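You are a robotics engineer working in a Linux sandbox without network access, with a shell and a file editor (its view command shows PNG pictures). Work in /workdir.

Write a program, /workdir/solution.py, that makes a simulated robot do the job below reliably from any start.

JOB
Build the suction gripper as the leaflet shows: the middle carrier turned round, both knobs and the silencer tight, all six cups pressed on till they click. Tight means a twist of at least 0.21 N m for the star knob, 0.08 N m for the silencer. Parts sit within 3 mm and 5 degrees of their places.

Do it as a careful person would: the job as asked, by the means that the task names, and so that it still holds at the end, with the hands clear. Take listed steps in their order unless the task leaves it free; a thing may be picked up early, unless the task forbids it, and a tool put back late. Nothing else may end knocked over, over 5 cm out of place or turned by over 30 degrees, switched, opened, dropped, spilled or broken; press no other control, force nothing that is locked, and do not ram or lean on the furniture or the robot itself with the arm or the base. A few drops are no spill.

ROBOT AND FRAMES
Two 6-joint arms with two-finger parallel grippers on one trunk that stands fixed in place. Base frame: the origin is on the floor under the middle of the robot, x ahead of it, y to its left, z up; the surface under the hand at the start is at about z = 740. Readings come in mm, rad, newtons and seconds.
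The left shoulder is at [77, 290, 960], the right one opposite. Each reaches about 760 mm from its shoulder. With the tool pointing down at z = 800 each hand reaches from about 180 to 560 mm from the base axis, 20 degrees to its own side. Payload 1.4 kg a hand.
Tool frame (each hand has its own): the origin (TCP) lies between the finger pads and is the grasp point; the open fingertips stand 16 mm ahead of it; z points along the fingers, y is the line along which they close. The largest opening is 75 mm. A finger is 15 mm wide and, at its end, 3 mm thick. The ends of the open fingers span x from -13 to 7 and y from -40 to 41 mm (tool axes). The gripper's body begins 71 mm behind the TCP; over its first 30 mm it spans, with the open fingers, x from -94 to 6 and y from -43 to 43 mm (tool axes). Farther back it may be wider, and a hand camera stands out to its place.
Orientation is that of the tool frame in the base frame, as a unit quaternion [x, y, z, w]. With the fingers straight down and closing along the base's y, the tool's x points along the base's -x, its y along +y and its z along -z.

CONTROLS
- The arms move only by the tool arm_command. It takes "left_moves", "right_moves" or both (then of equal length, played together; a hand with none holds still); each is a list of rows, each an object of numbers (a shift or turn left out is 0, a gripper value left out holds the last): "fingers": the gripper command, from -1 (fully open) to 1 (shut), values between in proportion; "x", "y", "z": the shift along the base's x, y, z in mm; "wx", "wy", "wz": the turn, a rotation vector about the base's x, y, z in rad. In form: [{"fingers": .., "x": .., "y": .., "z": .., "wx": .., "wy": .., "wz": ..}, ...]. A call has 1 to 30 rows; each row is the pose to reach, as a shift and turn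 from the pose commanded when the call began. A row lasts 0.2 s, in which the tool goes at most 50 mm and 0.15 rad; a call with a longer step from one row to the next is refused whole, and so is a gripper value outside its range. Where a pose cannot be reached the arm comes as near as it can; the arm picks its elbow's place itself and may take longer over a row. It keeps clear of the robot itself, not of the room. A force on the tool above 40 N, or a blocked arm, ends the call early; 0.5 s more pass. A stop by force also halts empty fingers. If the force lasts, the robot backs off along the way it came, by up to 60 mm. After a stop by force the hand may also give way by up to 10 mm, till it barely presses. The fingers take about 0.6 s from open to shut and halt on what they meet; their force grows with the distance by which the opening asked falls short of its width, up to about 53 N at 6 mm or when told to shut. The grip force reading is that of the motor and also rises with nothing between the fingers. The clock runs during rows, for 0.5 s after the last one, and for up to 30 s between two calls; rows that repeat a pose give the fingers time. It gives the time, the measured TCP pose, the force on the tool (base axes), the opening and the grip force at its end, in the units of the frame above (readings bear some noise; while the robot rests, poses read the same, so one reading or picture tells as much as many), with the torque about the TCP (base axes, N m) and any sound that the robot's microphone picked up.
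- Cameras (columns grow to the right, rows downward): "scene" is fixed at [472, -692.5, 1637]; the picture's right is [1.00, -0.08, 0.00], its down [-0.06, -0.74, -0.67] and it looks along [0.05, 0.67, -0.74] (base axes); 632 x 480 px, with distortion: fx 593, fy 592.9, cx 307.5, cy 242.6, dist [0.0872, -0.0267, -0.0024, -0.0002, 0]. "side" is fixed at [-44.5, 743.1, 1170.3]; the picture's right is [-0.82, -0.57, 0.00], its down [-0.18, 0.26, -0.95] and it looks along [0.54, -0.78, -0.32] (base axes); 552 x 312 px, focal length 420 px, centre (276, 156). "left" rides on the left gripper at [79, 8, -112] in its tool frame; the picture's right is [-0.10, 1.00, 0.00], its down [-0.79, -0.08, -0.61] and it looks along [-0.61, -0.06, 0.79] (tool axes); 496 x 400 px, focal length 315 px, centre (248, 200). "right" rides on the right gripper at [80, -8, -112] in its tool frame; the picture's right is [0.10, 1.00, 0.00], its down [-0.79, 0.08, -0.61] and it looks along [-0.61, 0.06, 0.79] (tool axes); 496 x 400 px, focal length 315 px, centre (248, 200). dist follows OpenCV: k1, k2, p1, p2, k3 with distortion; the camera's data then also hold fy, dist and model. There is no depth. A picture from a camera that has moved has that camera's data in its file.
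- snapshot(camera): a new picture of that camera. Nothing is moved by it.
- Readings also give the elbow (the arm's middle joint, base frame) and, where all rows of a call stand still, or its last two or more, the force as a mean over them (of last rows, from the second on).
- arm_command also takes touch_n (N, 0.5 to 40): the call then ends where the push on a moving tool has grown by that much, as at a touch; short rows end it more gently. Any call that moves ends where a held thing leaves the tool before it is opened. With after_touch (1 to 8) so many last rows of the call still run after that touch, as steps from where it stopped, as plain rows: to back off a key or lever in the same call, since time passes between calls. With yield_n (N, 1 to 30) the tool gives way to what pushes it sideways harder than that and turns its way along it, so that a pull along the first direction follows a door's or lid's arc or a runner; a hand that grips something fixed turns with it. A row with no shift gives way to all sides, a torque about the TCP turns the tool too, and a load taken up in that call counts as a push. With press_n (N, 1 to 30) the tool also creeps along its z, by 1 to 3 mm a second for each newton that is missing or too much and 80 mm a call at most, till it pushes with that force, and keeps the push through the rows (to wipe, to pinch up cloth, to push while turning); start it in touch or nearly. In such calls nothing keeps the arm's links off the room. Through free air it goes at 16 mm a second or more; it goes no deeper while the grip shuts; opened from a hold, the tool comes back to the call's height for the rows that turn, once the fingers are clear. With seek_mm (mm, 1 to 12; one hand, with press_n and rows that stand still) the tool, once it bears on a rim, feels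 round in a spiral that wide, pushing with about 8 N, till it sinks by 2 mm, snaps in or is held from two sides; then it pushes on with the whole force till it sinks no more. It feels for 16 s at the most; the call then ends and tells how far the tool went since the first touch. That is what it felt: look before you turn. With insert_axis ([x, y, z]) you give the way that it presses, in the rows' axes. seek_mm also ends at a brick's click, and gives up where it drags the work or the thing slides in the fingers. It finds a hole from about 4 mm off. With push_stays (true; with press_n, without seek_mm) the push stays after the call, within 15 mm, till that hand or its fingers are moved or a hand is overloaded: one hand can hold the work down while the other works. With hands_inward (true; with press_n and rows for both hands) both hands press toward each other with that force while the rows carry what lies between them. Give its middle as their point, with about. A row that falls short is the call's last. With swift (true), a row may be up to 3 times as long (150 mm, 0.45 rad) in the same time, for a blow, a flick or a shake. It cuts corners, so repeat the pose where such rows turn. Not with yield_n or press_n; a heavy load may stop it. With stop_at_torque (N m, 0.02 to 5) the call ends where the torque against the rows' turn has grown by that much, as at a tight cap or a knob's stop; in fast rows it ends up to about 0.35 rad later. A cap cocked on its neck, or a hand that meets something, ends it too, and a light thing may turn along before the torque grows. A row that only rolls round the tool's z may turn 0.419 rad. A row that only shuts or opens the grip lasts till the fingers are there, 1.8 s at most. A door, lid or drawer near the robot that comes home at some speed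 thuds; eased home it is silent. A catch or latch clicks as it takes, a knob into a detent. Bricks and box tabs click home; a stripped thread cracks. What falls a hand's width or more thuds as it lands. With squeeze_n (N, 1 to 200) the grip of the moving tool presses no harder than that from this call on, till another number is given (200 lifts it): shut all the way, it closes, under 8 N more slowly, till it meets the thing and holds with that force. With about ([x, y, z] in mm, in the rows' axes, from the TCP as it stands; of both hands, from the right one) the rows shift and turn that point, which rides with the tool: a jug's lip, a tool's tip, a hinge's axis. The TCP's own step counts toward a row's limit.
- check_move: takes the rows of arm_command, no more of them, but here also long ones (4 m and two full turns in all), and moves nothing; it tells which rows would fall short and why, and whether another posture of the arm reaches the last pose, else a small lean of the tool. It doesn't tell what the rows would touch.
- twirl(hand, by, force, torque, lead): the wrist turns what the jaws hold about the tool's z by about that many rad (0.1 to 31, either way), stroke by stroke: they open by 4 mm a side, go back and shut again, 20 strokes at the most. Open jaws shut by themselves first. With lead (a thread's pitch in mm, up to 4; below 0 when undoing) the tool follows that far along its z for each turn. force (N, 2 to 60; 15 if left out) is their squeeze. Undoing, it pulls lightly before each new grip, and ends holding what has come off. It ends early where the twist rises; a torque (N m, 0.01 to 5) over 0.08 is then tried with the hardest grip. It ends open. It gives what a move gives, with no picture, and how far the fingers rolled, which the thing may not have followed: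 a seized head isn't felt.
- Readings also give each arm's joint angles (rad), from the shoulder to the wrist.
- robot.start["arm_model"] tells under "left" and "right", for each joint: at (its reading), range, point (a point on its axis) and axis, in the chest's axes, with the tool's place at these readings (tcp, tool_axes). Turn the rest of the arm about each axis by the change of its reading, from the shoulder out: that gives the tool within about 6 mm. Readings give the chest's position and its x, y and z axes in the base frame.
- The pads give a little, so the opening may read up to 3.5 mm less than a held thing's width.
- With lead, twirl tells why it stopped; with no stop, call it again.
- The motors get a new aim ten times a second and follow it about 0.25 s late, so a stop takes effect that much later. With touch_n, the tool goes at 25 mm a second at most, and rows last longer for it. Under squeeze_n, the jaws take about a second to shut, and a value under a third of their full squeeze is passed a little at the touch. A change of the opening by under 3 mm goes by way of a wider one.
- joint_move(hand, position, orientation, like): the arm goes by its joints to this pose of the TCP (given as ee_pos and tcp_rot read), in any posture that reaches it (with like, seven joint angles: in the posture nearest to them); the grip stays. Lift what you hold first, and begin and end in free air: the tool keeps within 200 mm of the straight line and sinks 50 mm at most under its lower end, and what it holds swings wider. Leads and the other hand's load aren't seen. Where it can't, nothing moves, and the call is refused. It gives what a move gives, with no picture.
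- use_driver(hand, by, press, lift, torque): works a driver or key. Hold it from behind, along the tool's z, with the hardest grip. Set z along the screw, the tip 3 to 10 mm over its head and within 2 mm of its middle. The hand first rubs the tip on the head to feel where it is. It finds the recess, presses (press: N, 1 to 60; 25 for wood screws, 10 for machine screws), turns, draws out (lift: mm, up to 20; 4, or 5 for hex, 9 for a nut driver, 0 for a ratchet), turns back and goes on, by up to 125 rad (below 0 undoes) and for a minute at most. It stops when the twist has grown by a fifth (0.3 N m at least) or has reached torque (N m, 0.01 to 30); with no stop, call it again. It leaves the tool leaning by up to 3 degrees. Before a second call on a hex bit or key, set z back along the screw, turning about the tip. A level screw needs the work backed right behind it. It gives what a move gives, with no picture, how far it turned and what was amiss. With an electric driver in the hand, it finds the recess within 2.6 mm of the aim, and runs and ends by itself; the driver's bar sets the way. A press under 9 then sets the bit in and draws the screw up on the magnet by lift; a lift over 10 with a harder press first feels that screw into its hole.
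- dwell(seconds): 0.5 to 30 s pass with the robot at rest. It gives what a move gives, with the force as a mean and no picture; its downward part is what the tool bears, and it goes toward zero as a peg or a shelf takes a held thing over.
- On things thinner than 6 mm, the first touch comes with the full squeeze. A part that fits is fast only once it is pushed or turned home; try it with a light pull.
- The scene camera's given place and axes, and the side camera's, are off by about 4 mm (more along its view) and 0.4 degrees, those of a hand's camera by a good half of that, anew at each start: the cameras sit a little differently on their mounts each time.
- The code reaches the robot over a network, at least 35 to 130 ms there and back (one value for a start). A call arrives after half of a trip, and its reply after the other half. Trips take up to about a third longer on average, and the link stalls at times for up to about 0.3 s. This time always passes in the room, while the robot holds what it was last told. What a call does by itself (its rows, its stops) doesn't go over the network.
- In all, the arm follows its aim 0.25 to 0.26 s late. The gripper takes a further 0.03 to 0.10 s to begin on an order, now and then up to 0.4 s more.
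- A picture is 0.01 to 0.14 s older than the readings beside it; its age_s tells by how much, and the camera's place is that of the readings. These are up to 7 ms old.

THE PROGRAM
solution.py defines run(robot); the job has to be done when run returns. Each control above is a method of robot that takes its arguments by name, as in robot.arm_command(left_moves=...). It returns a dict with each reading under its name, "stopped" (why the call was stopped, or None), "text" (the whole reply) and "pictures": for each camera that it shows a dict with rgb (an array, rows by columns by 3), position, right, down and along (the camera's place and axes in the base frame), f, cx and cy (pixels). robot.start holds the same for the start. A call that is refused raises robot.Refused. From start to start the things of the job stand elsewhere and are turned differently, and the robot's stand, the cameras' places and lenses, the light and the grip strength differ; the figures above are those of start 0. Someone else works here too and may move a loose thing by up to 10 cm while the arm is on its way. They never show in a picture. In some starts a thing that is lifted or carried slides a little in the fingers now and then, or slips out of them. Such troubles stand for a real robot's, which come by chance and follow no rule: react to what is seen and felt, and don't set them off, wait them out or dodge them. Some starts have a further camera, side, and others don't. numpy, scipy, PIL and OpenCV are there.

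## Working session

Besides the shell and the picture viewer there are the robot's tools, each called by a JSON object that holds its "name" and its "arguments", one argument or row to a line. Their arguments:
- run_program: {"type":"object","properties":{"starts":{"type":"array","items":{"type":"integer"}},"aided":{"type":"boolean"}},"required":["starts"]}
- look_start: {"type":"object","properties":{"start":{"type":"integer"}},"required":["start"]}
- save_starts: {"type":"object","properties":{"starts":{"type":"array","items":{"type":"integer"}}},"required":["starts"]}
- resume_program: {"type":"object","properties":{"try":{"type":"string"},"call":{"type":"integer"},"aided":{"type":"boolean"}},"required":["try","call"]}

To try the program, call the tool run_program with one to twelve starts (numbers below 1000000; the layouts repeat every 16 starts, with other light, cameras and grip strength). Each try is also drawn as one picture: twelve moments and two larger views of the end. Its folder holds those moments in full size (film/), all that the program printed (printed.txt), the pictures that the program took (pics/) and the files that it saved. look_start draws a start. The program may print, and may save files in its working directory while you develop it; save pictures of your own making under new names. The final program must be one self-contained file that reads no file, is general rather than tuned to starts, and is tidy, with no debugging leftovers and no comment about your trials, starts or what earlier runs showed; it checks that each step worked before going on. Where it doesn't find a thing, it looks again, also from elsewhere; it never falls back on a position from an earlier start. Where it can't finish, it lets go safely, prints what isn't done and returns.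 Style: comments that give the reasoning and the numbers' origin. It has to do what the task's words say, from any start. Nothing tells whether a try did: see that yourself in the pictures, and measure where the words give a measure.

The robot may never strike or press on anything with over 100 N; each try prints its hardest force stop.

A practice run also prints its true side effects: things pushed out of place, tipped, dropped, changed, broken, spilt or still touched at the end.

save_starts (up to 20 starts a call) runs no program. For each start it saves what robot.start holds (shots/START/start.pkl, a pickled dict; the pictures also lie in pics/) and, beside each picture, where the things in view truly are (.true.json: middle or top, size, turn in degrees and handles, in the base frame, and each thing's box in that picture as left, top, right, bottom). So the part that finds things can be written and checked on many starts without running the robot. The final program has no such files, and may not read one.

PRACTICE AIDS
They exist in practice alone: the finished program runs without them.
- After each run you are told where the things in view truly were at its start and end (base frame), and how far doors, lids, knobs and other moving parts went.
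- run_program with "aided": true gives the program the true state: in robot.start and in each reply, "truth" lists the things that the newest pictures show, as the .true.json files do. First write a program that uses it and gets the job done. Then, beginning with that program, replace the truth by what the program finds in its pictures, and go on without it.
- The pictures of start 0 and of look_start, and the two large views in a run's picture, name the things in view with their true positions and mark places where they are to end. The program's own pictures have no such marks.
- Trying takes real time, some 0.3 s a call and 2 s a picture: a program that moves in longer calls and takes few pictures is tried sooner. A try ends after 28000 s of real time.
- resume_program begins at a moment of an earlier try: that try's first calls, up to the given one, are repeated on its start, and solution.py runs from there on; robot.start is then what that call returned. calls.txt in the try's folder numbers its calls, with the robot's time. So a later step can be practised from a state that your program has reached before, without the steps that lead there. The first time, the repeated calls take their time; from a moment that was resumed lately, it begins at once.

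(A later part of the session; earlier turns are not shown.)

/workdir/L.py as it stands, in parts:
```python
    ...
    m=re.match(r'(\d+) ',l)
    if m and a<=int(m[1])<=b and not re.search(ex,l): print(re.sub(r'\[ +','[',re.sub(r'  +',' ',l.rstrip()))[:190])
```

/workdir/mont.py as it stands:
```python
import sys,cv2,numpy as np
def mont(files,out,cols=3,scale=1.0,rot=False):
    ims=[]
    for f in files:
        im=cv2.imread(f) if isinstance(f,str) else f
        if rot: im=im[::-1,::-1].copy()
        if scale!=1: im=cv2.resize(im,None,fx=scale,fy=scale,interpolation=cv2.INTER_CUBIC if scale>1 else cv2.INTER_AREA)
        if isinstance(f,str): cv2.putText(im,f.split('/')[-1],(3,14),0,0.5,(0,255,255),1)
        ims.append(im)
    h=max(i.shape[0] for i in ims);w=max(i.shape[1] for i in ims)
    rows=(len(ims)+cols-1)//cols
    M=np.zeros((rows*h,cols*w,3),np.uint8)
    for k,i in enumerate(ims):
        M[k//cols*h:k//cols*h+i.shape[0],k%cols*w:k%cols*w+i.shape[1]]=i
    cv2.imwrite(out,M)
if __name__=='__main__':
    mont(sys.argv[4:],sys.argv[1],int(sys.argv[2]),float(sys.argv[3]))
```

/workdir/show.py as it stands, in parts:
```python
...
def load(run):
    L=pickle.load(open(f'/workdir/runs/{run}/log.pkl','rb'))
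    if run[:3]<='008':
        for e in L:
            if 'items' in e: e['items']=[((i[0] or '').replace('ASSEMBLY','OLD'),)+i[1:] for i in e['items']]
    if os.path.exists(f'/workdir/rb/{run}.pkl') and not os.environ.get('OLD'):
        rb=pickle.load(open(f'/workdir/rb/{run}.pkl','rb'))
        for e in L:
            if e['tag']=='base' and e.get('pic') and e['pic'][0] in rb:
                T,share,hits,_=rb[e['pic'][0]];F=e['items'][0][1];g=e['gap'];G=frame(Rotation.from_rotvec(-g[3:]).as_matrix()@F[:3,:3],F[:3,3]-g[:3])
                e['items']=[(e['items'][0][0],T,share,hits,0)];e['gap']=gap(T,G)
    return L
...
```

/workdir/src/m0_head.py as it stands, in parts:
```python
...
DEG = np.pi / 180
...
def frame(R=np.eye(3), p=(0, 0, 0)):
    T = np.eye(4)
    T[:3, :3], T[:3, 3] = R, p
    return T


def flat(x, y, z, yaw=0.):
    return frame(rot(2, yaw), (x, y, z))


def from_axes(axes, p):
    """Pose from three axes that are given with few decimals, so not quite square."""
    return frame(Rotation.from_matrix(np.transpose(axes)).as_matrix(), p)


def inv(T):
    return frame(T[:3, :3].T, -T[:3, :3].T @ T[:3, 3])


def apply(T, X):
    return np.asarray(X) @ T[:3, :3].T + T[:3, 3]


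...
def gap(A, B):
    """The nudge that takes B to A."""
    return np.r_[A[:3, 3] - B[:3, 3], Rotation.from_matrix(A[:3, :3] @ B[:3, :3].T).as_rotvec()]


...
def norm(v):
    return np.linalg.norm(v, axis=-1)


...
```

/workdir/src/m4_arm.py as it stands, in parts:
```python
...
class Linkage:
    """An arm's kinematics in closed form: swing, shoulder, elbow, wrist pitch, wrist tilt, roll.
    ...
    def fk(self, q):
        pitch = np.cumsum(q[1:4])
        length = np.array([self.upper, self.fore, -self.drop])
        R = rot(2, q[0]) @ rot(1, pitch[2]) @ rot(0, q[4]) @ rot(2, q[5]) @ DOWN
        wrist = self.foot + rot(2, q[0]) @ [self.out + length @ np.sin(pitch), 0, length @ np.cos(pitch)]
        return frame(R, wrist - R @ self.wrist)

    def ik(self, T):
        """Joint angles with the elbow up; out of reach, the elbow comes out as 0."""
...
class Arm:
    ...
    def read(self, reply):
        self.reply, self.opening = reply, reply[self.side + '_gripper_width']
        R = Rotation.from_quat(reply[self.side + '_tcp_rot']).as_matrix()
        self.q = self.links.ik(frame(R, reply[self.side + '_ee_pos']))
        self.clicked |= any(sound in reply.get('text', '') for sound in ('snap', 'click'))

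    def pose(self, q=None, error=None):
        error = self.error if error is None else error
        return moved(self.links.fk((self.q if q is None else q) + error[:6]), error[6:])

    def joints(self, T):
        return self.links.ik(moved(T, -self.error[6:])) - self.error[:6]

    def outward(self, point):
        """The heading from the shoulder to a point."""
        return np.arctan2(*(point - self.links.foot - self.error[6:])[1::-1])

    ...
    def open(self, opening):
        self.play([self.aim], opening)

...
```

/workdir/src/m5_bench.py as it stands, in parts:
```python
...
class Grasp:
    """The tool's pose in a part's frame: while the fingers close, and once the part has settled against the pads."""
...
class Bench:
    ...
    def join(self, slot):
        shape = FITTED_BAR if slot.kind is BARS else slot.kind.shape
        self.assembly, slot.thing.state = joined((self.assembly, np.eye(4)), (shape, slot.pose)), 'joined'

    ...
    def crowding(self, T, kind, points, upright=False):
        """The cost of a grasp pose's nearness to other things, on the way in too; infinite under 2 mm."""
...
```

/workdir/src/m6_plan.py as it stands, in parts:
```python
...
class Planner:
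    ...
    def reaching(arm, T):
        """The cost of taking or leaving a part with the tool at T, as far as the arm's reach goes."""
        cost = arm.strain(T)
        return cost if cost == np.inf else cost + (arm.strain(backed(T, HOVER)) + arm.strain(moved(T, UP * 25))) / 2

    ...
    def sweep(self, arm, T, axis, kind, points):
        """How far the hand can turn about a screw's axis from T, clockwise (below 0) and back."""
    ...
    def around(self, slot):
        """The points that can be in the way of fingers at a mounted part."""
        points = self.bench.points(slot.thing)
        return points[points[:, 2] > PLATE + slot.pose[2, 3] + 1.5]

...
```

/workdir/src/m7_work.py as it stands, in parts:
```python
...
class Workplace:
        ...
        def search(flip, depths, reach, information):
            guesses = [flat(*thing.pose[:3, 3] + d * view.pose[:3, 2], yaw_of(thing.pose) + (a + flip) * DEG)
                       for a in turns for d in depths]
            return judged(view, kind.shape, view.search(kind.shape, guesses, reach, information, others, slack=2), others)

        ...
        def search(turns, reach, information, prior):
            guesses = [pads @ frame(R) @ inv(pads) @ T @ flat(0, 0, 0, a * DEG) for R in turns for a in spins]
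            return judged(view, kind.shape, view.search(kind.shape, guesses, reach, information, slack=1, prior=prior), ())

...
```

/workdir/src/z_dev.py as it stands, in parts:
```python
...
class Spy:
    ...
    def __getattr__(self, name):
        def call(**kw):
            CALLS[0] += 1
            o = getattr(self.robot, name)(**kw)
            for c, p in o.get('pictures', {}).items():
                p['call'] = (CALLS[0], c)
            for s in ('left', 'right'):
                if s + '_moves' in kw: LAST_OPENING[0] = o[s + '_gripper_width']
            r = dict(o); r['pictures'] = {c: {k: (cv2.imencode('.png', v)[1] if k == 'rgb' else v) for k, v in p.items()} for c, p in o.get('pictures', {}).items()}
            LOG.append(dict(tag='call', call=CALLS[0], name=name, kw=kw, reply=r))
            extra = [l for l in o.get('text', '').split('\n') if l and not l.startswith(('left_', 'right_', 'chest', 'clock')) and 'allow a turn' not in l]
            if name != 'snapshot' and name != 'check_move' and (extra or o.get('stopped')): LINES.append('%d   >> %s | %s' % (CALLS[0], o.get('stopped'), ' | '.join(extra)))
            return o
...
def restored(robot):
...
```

```bash
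cd /workdir; sed -i "s/and 'allow a turn' not in l\]/and 'allow a turn' not in l and 'stops so far' not in l]/" src/z_dev.py; sed -i "s/if m and a<=int(m\[1\])<=b and/l=l.replace(' | stops so far: 1, the hardest at 40 N','')\n    if m and a<=int(m[1])<=b and not l.strip().endswith('>> None') and/" L.py; cat L.py; python3 L.py 020_start208 0 2000 | grep "SETBACK\|==\|>>" | tail -32;  python3 L.py 020_start201 0 2000 | grep "SETBACK\|==\|>>" | tail -42 | head -20
```

```text
"""L.py run from to [regex-exclude] : lines of a run between calls"""
import sys,re
r,a,b=sys.argv[1],int(sys.argv[2]),int(sys.argv[3]);ex=sys.argv[4] if len(sys.argv)>4 else '^$'
for l in open(f'runs/{r}/lines.txt'):
    m=re.match(r'(\d+) ',l)
    l=l.replace(' | stops so far: 1, the hardest at 40 N','')
    if m and a<=int(m[1])<=b and not l.strip().endswith('>> None') and not re.search(ex,l): print(re.sub(r'\[ +','[',re.sub(r'  +',' ',l.rstrip()))[:190])
28 == look for each silencer (169 s, clock 73)
28 == fit the right carrier (169 s, clock 73)
37 == above right carrier (216 s, clock 102)
53 == fit the middle carrier (250 s, clock 123)
62 >> stopped in row 8 (left hand): the held thing left the tool; the commanded pose is now the measured one | stopped in row 8 (left hand): the held thing left the tool; the commanded pose 
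62 SETBACK why=the left arm was stopped: stopped in row 8 (left hand): the held thing left the tool; the commanded pose is now the measured one
121 == above middle carrier (692 s, clock 346)
138 == fit the left carrier (728 s, clock 370)
153 >> stopped in row 10 (left hand): the held thing left the tool; the commanded pose is now the measured one | stopped in row 10 (left hand): the held thing left the tool; the commanded po
153 SETBACK why=the left arm was stopped: stopped in row 10 (left hand): the held thing left the tool; the commanded pose is now the measured one
173 == above left carrier (831 s, clock 454)
186 == fit the clamp bar (858 s, clock 473)
196 == above clamp bar (885 s, clock 502)
207 == fit the right knob (916 s, clock 520)
217 == above right knob (945 s, clock 545)
236 == run the right knob down (984 s, clock 573)
335 >> None | right hand out of reach, approached as far as the arm can: row 5 (row 5: joint 4 at its end (1 is at the shoulder); short by 8.0 mm and 0.017 rad)
335 == fit the left knob (1198 s, clock 817)
360 == above left knob (1252 s, clock 878)
378 == tighten the left knob (1289 s, clock 905)
556 == tighten the right knob (1617 s, clock 1241)
638 == tighten the left knob (1752 s, clock 1347)
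652 == fit the silencer (1787 s, clock 1376)
678 == above silencer (1852 s, clock 1437)
695 == tighten the silencer (1890 s, clock 1461)
715 SETBACK why=the fingers have missed the silencer
740 SETBACK why=the fingers have missed the silencer
765 SETBACK why=the fingers have missed the silencer
784 SETBACK why=the fingers have missed the silencer
785 >> stopped in row 2 (left hand): the force on the tool passed its limit at 40 N (the readings are from after the stop); the commanded pose is now the measured one | stopped in row 2 (lef
785 SETBACK why=the left arm was stopped: stopped in row 2 (left hand): the force on the tool passed its limit at 40 N (the readings are from after the stop); the commanded pose is now the m
848 SETBACK why=the fingers have missed the silencer
29 == look for each silencer (140 s, clock 84)
29 == fit the right carrier (140 s, clock 84)
40 == above right carrier (182 s, clock 118)
73 == fit the middle carrier (260 s, clock 164)
97 == above middle carrier (375 s, clock 228)
112 == fit the left carrier (419 s, clock 251)
121 == above left carrier (446 s, clock 270)
138 == fit the clamp bar (505 s, clock 296)
151 == above clamp bar (552 s, clock 327)
166 == fit the right knob (603 s, clock 351)
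176 == above right knob (636 s, clock 378)
192 == run the right knob down (697 s, clock 405)
310 == fit the left knob (989 s, clock 684)
336 == above left knob (1066 s, clock 750)
348 == tighten the left knob (1105 s, clock 773)
528 == tighten the right knob (1444 s, clock 1132)
599 == tighten the left knob (1556 s, clock 1235)
613 == fit the silencer (1588 s, clock 1267)
638 == above silencer (1642 s, clock 1328)
658 == tighten the silencer (1675 s, clock 1356)
```

```bash
cd /workdir; python3 L.py 020_start208 678 792 | cut -c1-170
```

```text
678 == above silencer (1852 s, clock 1437)
679 in hand (0.93 121 0.67) (0.93 121 0.67) slid=False gap=[0.2 -0.1 -0.2 0.1 -0. 0.1]
679 base (0.76 770 0.00) gap=[3.6 -1.2 4.6 -0.1 0.4 -0.1]
679 off off=[-1. -2.3 26.2 -0.2 -0.2 0. ] height=26.23
681 in hand (0.85 111 0.61) (0.86 111 0.62) slid=False gap=[-0. 0. 0. -0. 0. 0.]
681 base (0.75 1064 0.00) gap=[3.8 -0.6 3.8 -0.1 0.1 -0.1]
681 off off=[-3.7 1. 11.7 0.1 0.7 -0. ] height=10.90
687 dipped miss=[-0.8 -0.4 -1.8 -0.4 0. -0.1]
688 lowered miss=[-1.8 -1.4 1.4 -0.1 0.2 -0.2]
690 in hand (0.75 98 0.51) (0.75 98 0.51) slid=False gap=[-0. 0.1 -0.1 0.2 0. 0. ]
690 base (0.78 1156 0.00) gap=[3.1 -2.6 4.2 0. 0. -0.3]
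690 off off=[-0.7 0.1 3.8 -0.2 0.1 0. ] height=3.66
695 base (0.78 840 0.00) gap=[5.4 -1.6 6.4 -0. 0.3 -0.2]
695 gauge (0.89 133 0.82) gap=[-0.8 0.2 0. -0. -0. 0.1] height=3.54
695 == tighten the silencer (1890 s, clock 1461)
695 screw side=left lean=40.00 lo=-82.93 hi=27.07
697 base (0.82 652 0.00) gap=[0.4 -1.9 3.4 0. -0. -0.1]
697 gauge (0.74 98 0.68) gap=[-0.4 -0.1 -0. 0. -0.1 -0. ] height=3.38
699 base (0.80 956 0.00) gap=[0.6 -2.8 2.7 -0.1 0.1 -0.2]
699 gauge (0.77 127 0.68) gap=[-0.3 -0.1 0.2 -0.2 -0. -0. ] height=3.50
701 base (0.76 1080 0.00) gap=[1.1 -2.7 3.2 -0.1 0.1 -0.3]
701 gauge (0.78 141 0.55) gap=[-0.3 -0. 0.2 -0.2 -0.1 -0.1] height=3.56
704 twist t=1482.20 p=[609.2 20.5 857.5] head=-82.07 lag=[-2.7 54.8 -4.7 83.7 11.9 -17.8] F=[-11.4 3.9 2.6] M=[-0.09, 0.13, 0.14] w=21.10 true=[597.0, 30.0, 826.0] yaw 10
707 base (0.74 1051 0.00) gap=[9.6 -4.9 6.7 0. 0.2 -0.3]
707 gauge (0.76 132 0.58) gap=[-0.8 0.2 -0.1 -0.3 -0.1 -0. ] height=3.35
710 twist t=1497.20 p=[593.3 32.8 818.5] head=-77.46 lag=[6.7 270.4 -582.9 480.9 -63.1 -95.3] F=[0. 0.2 2.5] M=[-0.48, 1.64, 0.22] w=21.90 true=[597.0, 30.0, 826.0] yaw -
713 base (0.73 860 0.00) gap=[1.1 -2.6 0.9 0.3 0.4 -0.3]
713 gauge (0.79 137 0.29) gap=[-0.9 0.5 -0. 0.1 0.2 0.1] height=3.22
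715 SETBACK why=the fingers have missed the silencer
720 survey large suction cup (0.00 0 0.60) (0.00 0 0.57) (0.00 0 0.56)
720 survey small suction cup (0.00 0 0.47) (0.00 0 0.47) (0.00 0 0.43)
720 screw side=left lean=40.00 lo=-82.93 hi=27.07
722 base (0.82 679 0.00) gap=[0.3 -1.5 2.1 -0.1 0.1 -0.2]
722 gauge (0.76 103 0.70) gap=[-0.4 -0. -0.2 -0. -0.1 -0.1] height=2.82
724 base (0.83 1055 0.00) gap=[0.8 -2.6 2.7 -0.2 0.2 -0.4]
724 gauge (0.76 122 0.59) gap=[-0.5 0.2 0.3 -0.2 0.1 0.1] height=2.91
726 base (0.77 1098 0.00) gap=[1.1 -3. 3. -0.2 0.1 -0.3]
726 gauge (0.79 143 0.51) gap=[-0.5 0.1 0.2 -0.1 -0.1 -0.1] height=2.92
729 twist t=1541.80 p=[608.4 22.3 858.3] head=-81.57 lag=[-4.1 63.2 -67.4 95.5 -14.4 -23.6] F=[-6. 3.2 -0.1] M=[-0.04, 0.32, 0.1] w=21.30 true=[597.0, 30.0, 825.0] yaw -7
732 base (0.77 1042 0.00) gap=[7.5 -4.8 6.9 0. 0.2 -0.4]
732 gauge (0.76 134 0.54) gap=[-0.8 -0.2 -0.5 0.4 0.2 0.3] height=2.56
735 twist t=1557.50 p=[595. 30.7 822.5] head=-79.26 lag=[2.7 201.7 -482.2 378. -59.7 -62.1] F=[2.8 -1.7 0.3] M=[-0.33, 1.31, 0.17] w=22.20 true=[597.0, 30.0, 825.0] yaw 1
738 base (0.73 870 0.00) gap=[1.1 -2.7 2.3 0.3 0.4 -0.4]
738 gauge (0.87 143 0.38) gap=[-0.9 0.4 0.1 0.1 0.1 -0.2] height=2.60
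740 SETBACK why=the fingers have missed the silencer
745 survey large suction cup (0.00 0 0.60) (0.00 0 0.57) (0.00 0 0.56)
745 survey small suction cup (0.00 0 0.47) (0.00 0 0.47) (0.00 0 0.43)
745 screw side=left lean=40.00 lo=-82.93 hi=27.07
747 base (0.82 679 0.00) gap=[-0.2 -1.9 2.1 -0.1 0.1 -0.2]
747 gauge (0.76 99 0.70) gap=[-0.5 -0.1 -0.5 0. -0. -0.1] height=1.86
749 base (0.83 1054 0.00) gap=[0.8 -2.5 2.9 -0.1 0.2 -0.4]
749 gauge (0.73 120 0.64) gap=[-0.5 -0.1 0.3 -0.4 0.2 0. ] height=1.98
751 base (0.76 1143 0.00) gap=[1. -3. 3.1 -0.2 0.2 -0.3]
751 gauge (0.78 138 0.50) gap=[-0.4 0.1 0.3 -0.3 -0.1 0.1] height=2.10
754 twist t=1602.80 p=[608.8 20.5 858.5] head=-81.65 lag=[-4.7 59.5 -60.7 97.6 -2.5 -27.3] F=[-13.5 2.8 1.3] M=[0.04, 0.34, 0.16] w=20.90 true=[597.0, 30.0, 824.0] yaw 40
757 base (0.72 1005 0.00) gap=[7.6 -3.7 6.1 0.1 0.2 -0.3]
757 gauge (0.82 149 0.63) gap=[-0.8 0.2 -0.3 0.1 -0. 0.3] height=1.71
760 twist t=1618.20 p=[596.8 26.1 833.1] head=-80.36 lag=[4.9 182.9 -401.2 311.4 -36.2 -52.2] F=[-6.6 1.1 -0.2] M=[-0.22, 1.02, 0.05] w=21.30 true=[597.0, 30.0, 824.0] ya
763 base (0.72 849 0.00) gap=[2. -3.6 3.6 0. 0.3 -0.3]
763 gauge (0.77 131 0.29) gap=[-0.9 -0.2 -0.4 0.4 0.2 -0.2] height=1.40
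765 SETBACK why=the fingers have missed the silencer
770 survey large suction cup (0.00 0 0.63) (0.00 0 0.57) (0.00 0 0.56)
770 survey small suction cup (0.00 0 0.47) (0.00 0 0.47) (0.00 0 0.43)
770 screw side=left lean=40.00 lo=-82.93 hi=27.07
772 base (0.84 699 0.00) gap=[-0.1 -1.8 2.1 -0. 0.1 -0.2]
772 gauge (0.71 95 0.67) gap=[-0.6 -0. -0.1 -0.1 -0. 0.1] height=0.98
774 base (0.82 1073 0.00) gap=[0.9 -2.2 2.6 0.1 0.1 -0.2]
774 gauge (0.70 114 0.55) gap=[-0.4 -0.3 0.2 -0.7 0.2 -0.1] height=1.07
776 base (0.77 1121 0.00) gap=[0.9 -2.9 3. -0.2 0.1 -0.3]
776 gauge (0.77 140 0.53) gap=[-0.5 -0. 0.2 -0.3 -0. 0. ] height=1.14
779 twist t=1663.60 p=[615.2 18.8 866.4] head=-81.66 lag=[-3.7 48.3 -9.5 80.3 -10. -23.2] F=[-10.8 2. 0. ] M=[-0.06, 0.26, 0.14] w=21.30 true=[597.0, 30.0, 824.0] yaw 145
782 base (0.71 994 0.00) gap=[10.5 -4.5 7.7 0.1 0. -0.4]
782 gauge (0.86 154 0.72) gap=[-1. 0.4 -0.1 -0.2 0.2 -0. ] height=0.89
784 SETBACK why=the fingers have missed the silencer
785 >> stopped in row 2 (left hand): the force on the tool passed its limit at 40 N (the readings are from after the stop); the commanded pose is now the measured one | s
785 SETBACK why=the left arm was stopped: stopped in row 2 (left hand): the force on the tool passed its limit at 40 N (the readings are from after the stop); the command
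790 survey large suction cup (0.00 0 0.60) (0.00 0 0.57) (0.00 0 0.56)
790 survey small suction cup (0.00 0 0.47) (0.00 0 0.47) (0.00 0 0.43)
790 screw side=left lean=40.00 lo=-82.93 hi=27.07
792 base (0.84 685 0.00) gap=[-0.3 -1.7 2.1 -0. 0.2 -0.2]
792 gauge (0.75 101 0.72) gap=[-0.3 -0.1 -0.2 0. -0. -0. ] height=0.54
```

```bash
cd /workdir; cat > pl.py <<'E'
import pickle,sys,numpy as np
np.set_printoptions(precision=3,suppress=True,linewidth=200)
L=pickle.load(open(f'runs/{sys.argv[1]}/log.pkl','rb'));a,b=int(sys.argv[2]),int(sys.argv[3])
for e in L:
    if not a<=e['call']<=b: continue
    if e['tag']=='call' and e['name']=='arm_command':
        s='left' if 'left_moves' in e['kw'] else 'right';r=e['reply'];m=e['kw'][s+'_moves']
        print(e['call'],s,len(m),'last',np.array([m[-1][k] for k in 'x y z wx wy wz'.split()]).round(2),'f',m[0].get('fingers'),'pos',r[s+'_ee_pos'],'J',r[s+'_joint angles'],'F',r[s+'_ft_force'],'w',r[s+'_gripper_width'])
    if e['tag']=='play': print('    aim',e['aim'],'q',e['q'])
    if e['tag']=='follow': print('    end',e['at'],e['free'])
E
python3 pl.py 020_start208 698 716
```

```text
698 left 8 last [ 29.76 -20.1  -45.86  -0.01   0.02  -0.01] f None pos [577.9, 26.3, 884.1] J [0.478, 0.744, 0.0, 1.367, 0.209, 1.546, -0.003] F [-5.3, 2.8, 0.2] w 36.7
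    aim [-0.482  0.76   1.119 -2.699 -0.031  0.003] q [-0.48   0.743  1.128 -2.694 -0.023 -0.001]
    end [-0.478  0.742  1.13  -2.688 -0.023 -0.004] True
700 left 4 last [ 11.92  -6.23 -18.88   0.     0.     0.  ] f None pos [589.5, 20.8, 865.8] J [0.478, 0.822, 0.0, 1.302, 0.199, 1.545, -0.003] F [-6.1, 2.5, -0.3] w 36.7
    aim [-0.483  0.843  1.047 -2.709 -0.031  0.004] q [-0.479  0.822  1.062 -2.702 -0.025 -0.003]
    end [-0.48   0.825  1.058 -2.698 -0.023 -0.001] True
702 left 14 last [ -4.29  -3.57 -11.39  -0.07   0.1    0.97] f None pos [588.5, 11.4, 857.7] J [0.6, 1.126, 0.0, 0.677, 0.843, 2.147, 0.962] F [-9.9, 7.3, -0.7] w 36.7
    aim [-0.603  1.148  0.426 -2.047  0.586  0.967] q [-0.601  1.131  0.43  -2.053  0.577  0.964]
    end [-0.6    1.13   0.437 -2.058  0.578  0.96 ] True
703 left 1 last [0. 0. 0. 0. 0. 0.] f 1.0 pos [590.0, 8.2, 858.7] J [0.602, 1.131, 0.0, 0.668, 0.836, 2.142, 0.967] F [-3.7, 3.4, -0.5] w 21.0
    aim [-0.604  1.148  0.422 -2.044  0.585  0.969] q [-0.602  1.131  0.428 -2.064  0.571  0.966]
704 left 19 last [  0.53  21.25 -15.77   0.15  -0.08  -1.92] f None pos [607.5, 25.2, 872.2] J [0.353, 1.108, 0.0, 0.693, 0.782, 0.942, -0.955] F [-11.4, 3.9, 2.6] w 21.1
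    aim [-0.356  1.161  0.453 -2.041 -0.616 -0.97 ] q [-0.353  1.106  0.458 -2.124 -0.628 -0.952]
705 left 2 last [20.34 -8.16 37.98 -0.06 -0.11  0.01] f None pos [602.4, 27.9, 863.0] J [0.353, 1.114, 0.0, 0.709, 0.791, 0.944, -0.953] F [13.6, -3.0, 1.6] w 21.1
    aim [-0.353  1.106  0.458 -2.124 -0.628 -0.952] q [-0.353  1.11   0.475 -2.116 -0.625 -0.951]
706 left 1 last [0. 0. 0. 0. 0. 0.] f 0.029333333333333322 pos [602.2, 28.7, 862.2] J [0.351, 1.108, 0.0, 0.719, 0.785, 0.944, -0.955] F [-5.8, 1.5, -1.5] w 35.9
    aim [-0.353  1.106  0.458 -2.124 -0.628 -0.952] q [-0.351  1.106  0.484 -2.121 -0.626 -0.952]
708 left 26 last [-12.8  -14.25 -19.86  -0.21   0.21   1.89] f None pos [615.4, -4.6, 898.8] J [0.597, 1.187, 0.0, 0.452, 0.873, 2.145, 0.963] F [-9.3, 6.2, 2.7] w 35.9
    aim [-0.598  1.233  0.246 -1.956  0.584  0.961] q [-0.597  1.185  0.216 -2.033  0.574  0.962]
    end [-0.594  1.215  0.257 -1.967  0.576  0.954] True
709 left 1 last [0. 0. 0. 0. 0. 0.] f 1.0 pos [592.1, 2.8, 834.9] J [0.602, 1.237, 0.0, 0.539, 0.89, 2.126, 0.969] F [-12.3, 9.1, -1.6] w 21.1
    aim [-0.599  1.209  0.211 -2.016  0.583  0.965] q [-0.603  1.24   0.296 -2.011  0.555  0.968]
710 left 20 last [-16.49  33.44 -47.87   0.29  -0.08  -1.9 ] f None pos [592.2, 36.7, 833.9] J [0.36, 0.981, 0.0, 1.086, 0.48, 1.018, -0.878] F [0.0, 0.2, 2.5] w 21.9
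    aim [-0.354  1.253  0.261 -1.939 -0.617 -0.972] q [-0.361  0.982  0.844 -2.42  -0.554 -0.877]
711 left 2 last [-3.12  5.33 -2.79 -0.03 -0.11  0.09] f None pos [589.2, 38.5, 837.7] J [0.365, 0.873, 0.0, 1.332, 0.211, 1.049, -0.805] F [23.8, -4.6, 7.7] w 21.5
    aim [-0.361  0.982  0.844 -2.42  -0.554 -0.877] q [-0.365  0.873  1.091 -2.69  -0.523 -0.805]
712 left 1 last [0. 0. 0. 0. 0. 0.] f 0.029333333333333322 pos [593.8, 35.8, 839.6] J [0.377, 0.867, 0.0, 1.342, 0.187, 1.075, -0.883] F [3.1, -0.8, 6.8] w 36.5
    aim [-0.361  0.982  0.844 -2.42  -0.554 -0.877] q [-0.377  0.868  1.104 -2.717 -0.496 -0.882]
714 left 26 last [ -5.58 -24.04  12.35  -0.24   0.17   1.81] f None pos [571.5, 15.0, 828.1] J [0.611, 1.162, 0.0, 0.696, 0.878, 2.142, 0.958] F [-13.9, 7.5, -0.4] w 36.6
    aim [-0.603  1.148  0.439 -2.059  0.586  0.967] q [-0.611  1.163  0.455 -2.021  0.572  0.958]
    end [-0.6    1.13   0.45  -2.07   0.578  0.96 ] True
715 left 1 last [0. 0. 0. 0. 0. 0.] f 1.0 pos [572.7, 7.9, 828.6] J [0.618, 1.18, 0.0, 0.661, 0.888, 2.138, 0.974] F [-8.6, 4.4, 0.9] w 0.0
    aim [-0.609  1.175  0.441 -2.016  0.583  0.966] q [-0.618  1.183  0.417 -2.01   0.568  0.975]
716 left 2 last [-0.84 -9.17  2.51 -0.02 -0.   -0.01] f None pos [573.2, 7.3, 829.5] J [0.618, 1.196, 0.0, 0.625, 0.911, 2.136, 0.97] F [1.4, -2.5, 1.8] w 0.0
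    aim [-0.618  1.183  0.417 -2.01   0.568  0.975] q [-0.618  1.195  0.387 -1.991  0.567  0.971]
```

```bash
cd /workdir; cat > tw.py <<'E'
import pickle,sys,glob,numpy as np,re
exec(open('dv.py').read())
for d in sorted(glob.glob(f'runs/{sys.argv[1]}_start*')):
    L=pickle.load(open(d+'/log.pkl','rb'));st=L[0]['reply'];K={s:Linkage(st,s) for s in('left','right')}
    cur=None;rows={};last=None
    for e in L:
        if e['tag']=='checkpoint': name=e['name']
        if e['tag']=='screw': cur=(name[-10:],e['side'],round(e['lean']),round(e['hi']-e['lo']))
        if e['tag']=='play': last=e
        if e['tag']=='twist':
            k=K[last['side']];rows.setdefault(cur,[]).append((last['q'][2],last['aim'][2],norm(gap(k.fk(last['aim']),k.fk(last['q']))[:3])))
    print(d[-3:],' | '.join('%s %s l%d s%d n%d el%.2f lag%.0f/%.0f'%(c[0][-8:],c[1][0],c[2],c[3],len(v),min(x[1] for x in v),np.median([x[2] for x in v]),max(x[2] for x in v)) for c,v in rows.items()))
    del L
E
cat dv.py; timeout 500 python3 tw.py 020
```

```text
import pickle,json,glob,time,sys,os
for f in sorted(x[:-3] for x in os.listdir('/workdir/src') if x[0]=='m'): exec(open(f'/workdir/src/{f}.py').read())
from mont import mont
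np.set_printoptions(precision=1,suppress=True,linewidth=200)
def draw(view,items,s=2,im=None):
    im=cv2.resize(view.rgb[:,:,::-1],None,fx=s,fy=s,interpolation=cv2.INTER_CUBIC) if im is None else im
    for shape,T,others in items:
        X,D=view.outline(shape,T,others)
        if not len(X): continue
        uv,n=view.normals(T,X,D);off,mag=view.nearest_edges(uv,n,1.5)
        for p,o,m in zip(uv,off,mag):
            cv2.circle(im,tuple(np.round(((p+.5)*s-.5)*8).astype(int)),3,(0,255,255) if m>0 and abs(o)<.8 else (255,0,255),-1,cv2.LINE_AA,3)
    return im
def truth(st):
    th={}
    for f in glob.glob(f'/workdir/shots/{st}/pics/*true.json'):
        j=json.load(open(f))
        for t in (j if isinstance(j,list) else j['things']): th[t['name'],tuple(t['centre'])]=t
    return list(th.values())
def classes(v):
    im=np.zeros_like(v.rgb)+np.uint8([0,110,0])
    for c,k in dict(pale=(255,255,255),dark=(0,0,0),blue=(255,0,0),orange=(0,140,255),red=(0,0,255),brass=(0,255,255)).items(): im[v.mask(c)]=k
    return im
TRUE_BASE=flat(500,30,800)
200 nob down r l20 s170 n22 el0.46 lag6/19 | eft knob l l20 s180 n58 el0.79 lag6/14 | ght knob r l20 s170 n44 el0.49 lag6/12 | silencer l l40 s90 n51 el0.42 lag6/28
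201 nob down r l20 s160 n34 el0.48 lag6/18 | eft knob l l20 s180 n97 el0.90 lag5/15 | ght knob r l20 s160 n47 el0.51 lag6/12 | silencer l l40 s100 n42 el0.23 lag7/44
202 nob down r l15 s180 n37 el0.50 lag6/17 | eft knob l l20 s180 n96 el0.81 lag6/17 | ght knob r l15 s180 n34 el0.54 lag7/12 | silencer l l40 s90 n54 el0.45 lag7/27
203 nob down r l20 s180 n22 el0.48 lag6/17 | eft knob l l20 s180 n94 el0.76 lag5/15 | ght knob r l20 s180 n45 el0.50 lag6/15 | silencer l l40 s80 n52 el0.52 lag7/28
204 
205 nob down r l20 s170 n23 el0.49 lag7/19 | eft knob l l15 s180 n89 el0.48 lag6/14 | ght knob r l20 s170 n47 el0.52 lag6/13 | silencer l l40 s50 n57 el0.46 lag8/32
206 nob down r l20 s180 n30 el0.61 lag6/18 | eft knob l l20 s180 n93 el0.61 lag6/16 | ght knob r l20 s180 n40 el0.64 lag7/9 | silencer l l40 s60 n56 el0.50 lag8/31
207 nob down r l20 s170 n15 el0.51 lag7/17
208 nob down r l20 s140 n15 el0.41 lag7/17 | eft knob l l20 s180 n95 el0.95 lag5/17 | ght knob r l20 s140 n59 el0.47 lag7/12 | silencer l l40 s110 n47 el0.20 lag16/59
209 nob down r l20 s180 n31 el0.57 lag5/17 | eft knob l l20 s180 n92 el0.64 lag6/16 | ght knob r l20 s180 n34 el0.61 lag6/9 | silencer l l40 s70 n53 el0.42 lag7/31
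210 nob down r l20 s160 n35 el0.53 lag6/18 | eft knob l l20 s180 n86 el0.79 lag5/15 | ght knob r l20 s160 n50 el0.55 lag6/11 | silencer l l40 s90 n52 el0.43 lag7/27
211 nob down r l20 s150 n15 el0.48 lag7/19 | eft knob l l20 s180 n64 el0.69 lag5/16 | ght knob r l20 s150 n51 el0.50 lag6/11 | silencer l l40 s70 n51 el0.53 lag7/31
```

```bash
cd /workdir; cat > tw2.py <<'E'
import re,sys,glob,numpy as np
np.set_printoptions(precision=1,suppress=True)
for d in sorted(glob.glob(f'runs/{sys.argv[1]}_start*')):
    out=[];cur=None
    for l in open(d+'/lines.txt'):
        if ' == ' in l or 'SETBACK' in l: cur=None
        if ' screw ' in l: cur=[];out.append(cur)
        if cur is not None and re.match(r'\d+ base',l): cur.append([float(x) for x in re.search(r'gap=\[(.*?)\]',l)[1].split()][:3])
    print(d[-3:],' '.join(str(np.median(np.array(c[3:])-c[2],0)) for c in out if len(c)>4))
E
python3 tw2.py 020;  python3 L.py 020_start201 658 800 'survey|twist' | cut -c1-170 | grep -B8 -A3 "SETBACK" | head -70
```

```text
200 [-0.1  0.   1.2] [-0.8  0.4  1.5] [1.2 0.6 0.6]
201 [ 0.3 -0.5  0.2] [0.6 1.5 1.5] [ 1.6 -1.9  0.5] [11.3 -1.   3.4] [12.9  0.4  1.1]
202 [-0.3 -0.9  0.2] [0.  1.  1.4] [1.9 0.7 0.9]
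203 [-1.  -0.1  1.1] [-0.8 -1.3  1.3] [1.2 0.7 0.2]
204 
205 [-0.2  0.7  1. ] [ 0.  -1.2  1.4] [2.1 1.  0.4]
206 [ 1.2 -0.9  2. ] [1.  1.5 1.1] [1.9 1.7 0.9]
207 [-0.8 -0.5  1.1]
208 [3.1 0.9 1.3] [0.3 0.2 2. ] [2.2 0.1 0.6] [ 4.2 -1.1  0.6] [ 3.2 -0.8  1.6] [ 3.8 -0.7  1.7] [ 5.4 -1.6  1.7]
209 [0.1 0.8 1.8] [-0.9 -1.2  1.1] [ 0.7 -0.7  0.6]
210 [ 0.  -0.4  0.3] [-0.9  0.1  0.8] [-0.1 -0.4  0.9] [1.8 1.5 0.2]
211 [-1.   1.4  1. ] [0.2 0.8 1.2] [ 1.8 -1.2  0.7] [1.  0.8 0.5]
676 gauge (0.81 146 0.68) gap=[-1.1 0.1 -0.3 0. 0.2 0.1] height=3.06
682 base (0.69 975 0.00) gap=[13.4 -5.1 7.1 0.1 -0.1 -0.1]
682 gauge (0.82 148 0.75) gap=[-1.1 0. -0.3 -0.1 0.2 -0.2] height=2.67
688 base (0.67 940 0.00) gap=[14.1 -5.7 7.1 0.2 0. -0.1]
688 gauge (0.79 144 0.72) gap=[-1.1 -0. -0.4 0. 0.2 -0.2] height=2.28
694 base (0.68 860 0.00) gap=[10.5 -5.4 6.2 0.2 -0.1 -0.2]
694 gauge (0.83 156 0.81) gap=[-1. 0.1 -0.5 0.1 0.2 0. ] height=1.76
700 base (0.21 241 0.00) gap=[12.8 -10.9 -15.8 1.9 -3.5 -1.6]
700 SETBACK why=the base is not seen well
705 screw side=left lean=40.00 lo=-78.02 hi=21.98
707 base (0.83 663 0.00) gap=[0.2 -2.7 1.3 0. 0. 0.2]
707 gauge (0.71 90 0.67) gap=[-0.3 -0.3 -0.3 -0.1 0.1 -0.1] height=1.44
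--
711 base (0.81 1144 0.00) gap=[0.8 -4.2 2.7 0. 0.1 0.2]
711 gauge (0.79 138 0.61) gap=[-0.7 -0.1 0.2 -0.2 -0. 0.2] height=1.66
717 base (0.72 1009 0.00) gap=[5.3 -3.8 3.8 0.1 0.1 -0.2]
717 gauge (0.82 144 0.57) gap=[-1. 0.5 -0. -0.1 0. 0.1] height=1.41
723 base (0.67 906 0.00) gap=[13.7 -5.8 6.2 0.1 0.1 -0.1]
723 gauge (0.82 148 0.76) gap=[-1. 0. -0.4 -0.1 0. 0.1] height=0.93
729 base (0.35 464 0.00) gap=[17. 4.3 1.3 -1. -4.5 0.3]
729 gauge (0.29 56 0.19) gap=[2. -1.1 6. 0.1 0.1 -0. ] height=7.53
729 SETBACK why=the silencer is not seen in its place
730 >> stopped in row 2 (left hand): the force on the tool passed its limit at 40 N (the readings are from after the stop); the commanded pose is now the measured one | s
730 SETBACK why=the left arm was stopped: stopped in row 2 (left hand): the force on the tool passed its limit at 40 N (the readings are from after the stop); the command
735 screw side=left lean=40.00 lo=-78.02 hi=21.98
737 base (0.83 649 0.00) gap=[-0.1 -2.7 1.8 0.1 0.2 0.2]
737 gauge (0.73 93 0.65) gap=[-0.2 -0.3 -0.5 0. -0. 0.1] height=0.38
```

```bash
cd /workdir; cat > /tmp/t.py <<'E'
exec(open('dv.py').read())
for run,a,b in (('020_start208',699,716),('020_start201',676,731)):
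  L=pickle.load(open(f'runs/{run}/log.pkl','rb'));K=Linkage(L[0]['reply'],'left')
  for e in L:
    if e['tag']=='learn' and e['side']=='left': err=e['error']
    if e['tag']=='call' and a<=e['call']<=b:
        r=e['reply']
        if e['name']=='snapshot' and 'left' in r['pictures']:
            p=r['pictures']['left'];C=from_axes([p[k] for k in ('right','down','along')],p['position'])
            print(e['call'],'cam in last tool',(inv(T)@C)[:3,3],'elbow %.2f'%K.ik(T)[2],list(r.keys()) if e['call']==699 else '')
        elif 'left_ee_pos' in r: T=frame(Rotation.from_quat(r['left_tcp_rot']).as_matrix(),r['left_ee_pos'])
  print(err)
E
python3 /tmp/t.py; python3 pl.py 020_start201 695 699;python3 pl.py 020_start201 724 730
```

```text
695 left 24 last [-21.4    0.14 -39.06  -0.18   0.17   1.74] f None pos [595.6, 12.0, 854.9] J [0.597, 1.178, 0.0, 0.597, 0.855, 2.149, 0.874] F [-9.0, 6.8, -1.8] w 36.8
    aim [-0.6    1.201  0.32  -2.026  0.586  0.884] q [-0.597  1.179  0.352 -2.043  0.579  0.875]
    end [-0.596  1.183  0.331 -2.037  0.578  0.877] True
696 left 1 last [0. 0. 0. 0. 0. 0.] f 1.0 pos [596.8, 11.4, 858.0] J [0.597, 1.182, 0.0, 0.578, 0.866, 2.152, 0.878] F [-8.4, 7.1, 0.1] w 20.8
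    aim [-0.6    1.199  0.335 -2.029  0.586  0.883] q [-0.597  1.182  0.337 -2.036  0.583  0.877]
697 left 17 last [ 7.39 11.58  2.09  0.12 -0.04 -1.75] f None pos [618.8, 12.1, 888.0] J [0.379, 1.185, 0.0, 0.489, 0.845, 1.009, -0.827] F [-11.8, 3.5, 2.5] w 20.8
    aim [-0.373  1.2    0.323 -2.027 -0.559 -0.839] q [-0.379  1.179  0.261 -2.064 -0.56  -0.826]
698 left 2 last [ 17.59 -11.43  37.83  -0.05  -0.1    0.  ] f None pos [631.9, 4.8, 916.3] J [0.38, 1.199, 0.0, 0.391, 0.84, 1.009, -0.824] F [-7.2, 2.0, 0.2] w 20.8
    aim [-0.379  1.179  0.261 -2.064 -0.56  -0.826] q [-0.381  1.198  0.151 -2.06  -0.562 -0.825]
699 left 1 last [0. 0. 0. 0. 0. 0.] f 0.029333333333333322 pos [614.9, 12.3, 881.3] J [0.38, 1.192, 0.0, 0.494, 0.855, 1.007, -0.826] F [-33.3, 11.4, -7.7] w 37.0
    aim [-0.379  1.179  0.261 -2.064 -0.56  -0.826] q [-0.38   1.19   0.256 -2.047 -0.563 -0.826]
724 left 24 last [-11.7   -7.09 -21.8   -0.17   0.11   1.73] f None pos [602.8, 9.3, 862.0] J [0.593, 1.218, 0.0, 0.496, 0.894, 2.147, 0.876] F [-10.1, 8.3, -1.2] w 36.4
    aim [-0.597  1.232  0.266 -2.004  0.585  0.881] q [-0.593  1.21   0.27  -2.018  0.575  0.874]
    end [-0.594  1.214  0.277 -2.015  0.577  0.874] True
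725 left 1 last [0. 0. 0. 0. 0. 0.] f 1.0 pos [600.9, 7.3, 857.2] J [0.597, 1.239, 0.0, 0.466, 0.915, 2.145, 0.883] F [-10.5, 7.8, 0.1] w 20.8
    aim [-0.597  1.23   0.263 -2.005  0.584  0.881] q [-0.596  1.237  0.231 -1.99   0.573  0.882]
726 left 17 last [ 4.43 13.44 -3.74  0.14 -0.04 -1.75] f None pos [618.4, 13.4, 883.7] J [0.38, 1.183, 0.0, 0.503, 0.84, 1.023, -0.824] F [-11.5, 2.8, 1.5] w 20.9
    aim [-0.371  1.236  0.257 -1.997 -0.559 -0.841] q [-0.38   1.184  0.262 -2.061 -0.548 -0.825]
727 left 2 last [ 14.27 -10.07  35.01  -0.04  -0.1    0.01] f None pos [618.2, 12.3, 880.3] J [0.38, 1.199, 0.0, 0.483, 0.848, 1.021, -0.822] F [2.8, 0.2, 0.3] w 20.9
    aim [-0.38   1.184  0.262 -2.061 -0.548 -0.825] q [-0.381  1.201  0.241 -2.052 -0.552 -0.823]
728 left 1 last [0. 0. 0. 0. 0. 0.] f 0.029333333333333322 pos [616.9, 13.7, 881.0] J [0.38, 1.192, 0.0, 0.494, 0.85, 1.019, -0.822] F [-14.9, 5.5, -2.9] w 36.8
    aim [-0.38   1.184  0.262 -2.061 -0.548 -0.825] q [-0.379  1.193  0.251 -2.049 -0.553 -0.824]
730 left 2 last [-1.5   0.3  -2.7  -0.    0.01 -0.  ] f None pos [599.6, 20.1, 852.4] J [0.38, 1.229, 0.0, 0.494, 0.92, 1.019, -0.822] F [3.1, -0.8, -0.9] w 36.8
    aim [-0.381  1.224  0.262 -1.986 -0.551 -0.822] q [-0.381  1.224  0.262 -1.986 -0.551 -0.822]Traceback (most recent call last):
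  File "/tmp/t.py", line 10, in <module>
    print(e['call'],'cam in last tool',(inv(T)@C)[:3,3],'elbow %.2f'%K.ik(T)[2],list(r.keys()) if e['call']==699 else '')
                                            ^
NameError: name 'T' is not defined
```

```bash
cd /workdir; sed -i 's/^for run,a,b/T=np.eye(4)\nfor run,a,b/' /tmp/t.py; python3 /tmp/t.py; python3 - <<'E'
import pickle
L=pickle.load(open('/workdir/runs/020_start201/log.pkl','rb'))
for e in L:
    if e['tag']=='call' and e['call'] in (697,698,699,700,729): print(e['call'],e['reply']['text'][:900],'\n')
E
```

```text
699 cam in last tool [462.6  99.2 901.1] elbow 0.00 ['stopped', 'text', 'taken', 'truth', 'pictures']
701 cam in last tool [  80.1    8.2 -111.3] elbow 1.06 
707 cam in last tool [  80.2    8.2 -111.7] elbow 0.48 
713 cam in last tool [  80.5    7.9 -111.8] elbow 1.10 
[-12.2 -17.2  21.5 113.2  26.3   6.4  28.6 -11.3  -5.7]
676 cam in last tool [-87.  124.6  -4.1] elbow 0.39 
682 cam in last tool [  80.2    7.9 -111.5] elbow 0.31 
688 cam in last tool [  80.5    7.8 -111.6] elbow 0.29 
694 cam in last tool [  80.4    7.8 -111.5] elbow 0.34 
700 cam in last tool [  98.1   -2.6 -101.6] elbow 0.26 
707 cam in last tool [  80.     8.3 -111.7] elbow 1.23 
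709 cam in last tool [  79.8    7.8 -111.5] elbow 1.09 
711 cam in last tool [  80.5    8.1 -111.4] elbow 1.00 
717 cam in last tool [  80.4    7.6 -111.7] elbow 0.52 
723 cam in last tool [  80.4    7.6 -111.9] elbow 0.29 
729 cam in last tool [  83.9    5.3 -109.9] elbow 0.25 
[ -3.1 -14.3  24.3  76.8 -13.5 -22.   21.3  -0.5  -3.8]
697 clock: 1455.2
left_ee_pos: [618.8, 12.1, 888.0]
left_tcp_rot: [0.588, 0.705, -0.191, 0.346]
left_ft_force: [-11.8, 3.5, 2.5]
left_ft_torque: [0.12, 0.1, 0.07]
left_gripper_width: 20.8
left_finger_force: 30.4
left_joint angles: [0.379, 1.185, 0.0, 0.489, 0.845, 1.009, -0.827]
left_elbow: [304.2, 200.4, 1058.2]
right_ee_pos: [257.8, -448.2, 989.1]
right_tcp_rot: [0.01, 1.0, -0.004, -0.001]
right_ft_force: [-0.6, -0.4, -0.3]
right_ft_torque: [0.02, -0.04, -0.04]
right_gripper_width: 36.6
right_finger_force: 0.1
right_joint angles: [-0.546, 0.042, 0.0, 1.745, 1.351, 1.58, -0.527]
right_elbow: [85.8, -315.9, 1223.9]
left joints allow a turn about the tool's z of: [1.222, 0.0]
chest position: [0.1, -0.0, 960.0]
chest axes: [[1.0, 0.0, 0.0], [0.0, 1.0, 0.0], [0.0, 0.0, 1.0]] 

698 clock: 1456.3
left_ee_pos: [631.9, 4.8, 916.3]
left_tcp_rot: [0.59, 0.687, -0.18, 0.383]
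left_ft_force: [-7.2, 2.0, 0.2]
left_ft_torque: [-0.1, 0.24, -0.04]
left_gripper_width: 20.8
left_finger_force: 30.1
left_joint angles: [0.38, 1.199, 0.0, 0.391, 0.84, 1.009, -0.824]
left_elbow: [305.8, 201.1, 1059.5]
right_ee_pos: [257.7, -448.2, 989.1]
right_tcp_rot: [0.01, 1.0, -0.004, -0.001]
right_ft_force: [0.4, -0.3, 0.5]
right_ft_torque: [-0.04, -0.04, -0.03]
right_gripper_width: 36.6
right_finger_force: 0.0
right_joint angles: [-0.546, 0.042, 0.0, 1.745, 1.351, 1.58, -0.527]
right_elbow: [85.8, -315.9, 1223.9]
left joints allow a turn about the tool's z of: [1.222, 0.0]
chest position: [0.2, -0.0, 960.0]
chest axes: [[1.0, 0.0, -0.0001], [0.0, 1.0, 0.0], [0.0001, 0.0, 1.0]] 

699 clock: 1457.4
left_ee_pos: [614.9, 12.3, 881.3]
left_tcp_rot: [0.588, 0.709, -0.196, 0.336]
left_ft_force: [-33.3, 11.4, -7.7]
left_mean force: [-21.14, 7.58, -3.35]
left_ft_torque: [-0.12, -0.16, -0.03]
left_gripper_width: 37.0
left_finger_force: 1.0
left_joint angles: [0.38, 1.192, 0.0, 0.494, 0.855, 1.007, -0.826]
left_elbow: [307.3, 202.9, 1058.4]
right_ee_pos: [257.7, -448.2, 989.1]
right_tcp_rot: [0.01, 1.0, -0.004, -0.001]
right_ft_force: [0.6, 0.6, -0.8]
right_mean force: [0.61, -0.38, -0.4]
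right_ft_torque: [0.0, -0.03, -0.03]
right_gripper_width: 36.6
right_finger_force: 0.1
right_joint angles: [-0.546, 0.042, 0.0, 1.745, 1.351, 1.58, -0.527]
right_elbow: [85.8, -315.9, 1223.9]
left joints allow a turn about the tool's z of: [1.222, 0.0]
chest position: [0.1, -0.0, 960.0]
chest axes: [[1.0, 0.0, 0.0], [0.0, 1.0, 0.0], [0.0, 0.0, 1.0]] 

700 taken 

729 taken 
```

```bash
cd /workdir; cat > off.py <<'E'
"""offline: job restored from a checkpoint of a run"""
exec(open('/workdir/dv.py').read().replace("exec(open(f'/workdir/src/{f}.py').read())","exec(open(f'/workdir/src/{f}.py').read())"))
exec(open('/workdir/src/z_dev.py').read())
class Fake:
    Refused=KeyError
    def __init__(s,start): s.start=start
def states(run):
    f=f'/workdir/runs/{run}/cp.pkl'
    if not os.path.exists(f):
        L=pickle.load(open(f'/workdir/runs/{run}/log.pkl','rb'));out=[];r=None
        for e in L:
            if 'left_ee_pos' in e.get('reply',{}): r={k:v for k,v in e['reply'].items() if k not in('pictures',)}
            if e['tag']=='checkpoint': out.append((e['name'],e['call'],e['state'],r))
        pickle.dump(out,open(f,'wb'))
    return pickle.load(open(f,'rb'))
def job_at(run,name):
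    global RESUME
    n,c,s,r=[x for x in states(run) if x[0]==name or x[1]==name][-1]
    RESUME=pickle.loads(s);st=dict(r);st.update(RESUME['start'])
    return restored(Fake(st))
E
cat > /tmp/t.py <<'E'
exec(open('off.py').read())
for n in (200,201,203,205,206,208,209):
    j=job_at(f'020_start{n}','tighten the silencer');slot=j.slots[6];kind=slot.kind;P=j.planner;axis=slot.thing.pose[:3,3];pts=P.around(slot)
    print(n,end=' ')
    for arm in j.arms[:1]:
      for lean in (30,35,40,45,50,55,60):
        g=Grasp(kind,0,lean*DEG);o=arm.outward(axis);T=flat(*apply(j.bench.base,slot.pose[:3,3]),o)@g.holding
        lo,hi=P.sweep(arm,T,axis,kind,pts);q=arm.joints(T)
        print('| %d: el%.2f p%.2f r%.1f c%.1f %d..%d'%(lean,q[2],q[3]-arm.links.limits[0][3],P.reaching(arm,T),j.bench.crowding(T,kind,pts),lo/DEG,hi/DEG),end='')
    print()
print(j.arms[0].links.limits.round(2).tolist())
E
timeout 550 python3 /tmp/t.py
```

```text
200 | 30: el0.45 p2.31 rinf c0.0 0..0| 35: el0.73 p2.07 r0.2 c0.0 -29..29| 40: el0.93 p1.87 r0.0 c0.0 -45..45| 45: el1.09 p1.68 r0.0 c2.0 0..14| 50: el1.23 p1.50 r0.0 cinf 0..0| 55: el1.34 p1.32 r0.0 cinf 0..0| 60: el1.44 p1.15 r0.0 cinf 0..0
201 | 30: el0.63 p2.17 r1.5 c0.0 -25..25| 35: el0.86 p1.96 r0.0 c0.0 -40..40| 40: el1.03 p1.77 r0.0 c0.4 -50..50| 45: el1.18 p1.59 r0.0 c3.3 0..14| 50: el1.31 p1.41 r0.0 cinf 0..0| 55: el1.42 p1.23 r0.0 cinf 0..0| 60: el1.52 p1.06 r0.0 cinf 0..0
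203 | 30: el0.41 p2.35 rinf c0.0 0..0| 35: el0.70 p2.10 r0.3 c0.0 -29..29| 40: el0.91 p1.90 r0.0 c0.0 -40..40| 45: el1.07 p1.71 r0.0 c1.9 0..14| 50: el1.21 p1.53 r0.0 cinf 0..0| 55: el1.33 p1.35 r0.0 cinf 0..0| 60: el1.43 p1.17 r0.0 cinf 0..0
205 | 30: el-0.01 p2.64 rinf c0.0 0..0| 35: el0.43 p2.31 rinf c0.0 0..0| 40: el0.72 p2.07 r0.2 c0.0 -25..25| 45: el0.91 p1.86 r0.0 c0.9 0..14| 50: el1.07 p1.67 r0.0 cinf 0..0| 55: el1.20 p1.49 r0.0 cinf 0..0| 60: el1.31 p1.31 r0.0 cinf 0..0
206 | 30: el-0.01 p2.61 rinf c0.0 0..0| 35: el0.53 p2.23 r3.0 c0.0 -10..10| 40: el0.78 p2.01 r0.0 c0.0 -29..29| 45: el0.97 p1.81 r0.0 c2.6 0..14| 50: el1.12 p1.62 r0.0 cinf 0..0| 55: el1.24 p1.44 r0.0 cinf 0..0| 60: el1.35 p1.26 r0.0 cinf 0..0
208 | 30: el0.70 p2.10 r0.4 c0.0 -29..29| 35: el0.91 p1.90 r0.0 c0.0 -45..45| 40: el1.08 p1.71 r0.0 c0.1 -55..55| 45: el1.23 p1.53 r0.0 c3.6 0..14| 50: el1.35 p1.36 r0.0 cinf 0..0| 55: el1.46 p1.18 r0.0 cinf 0..0| 60: el1.56 p1.01 r0.0 cinf 0..0
209 | 30: el-0.01 p2.60 rinf c0.0 0..0| 35: el0.57 p2.21 r2.4 c0.0 -14..14| 40: el0.81 p1.99 r0.0 c0.0 -35..35| 45: el0.99 p1.79 r0.0 c2.9 0..14| 50: el1.13 p1.60 r0.0 cinf 0..0| 55: el1.26 p1.42 r0.0 cinf 0..0| 60: el1.36 p1.25 r0.0 cinf 0..0
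[[-3.02, -1.54, -0.21, -4.44, -1.54, -2.06], [2.58, 2.06, 2.81, -1.37, 1.54, 2.06]]
```

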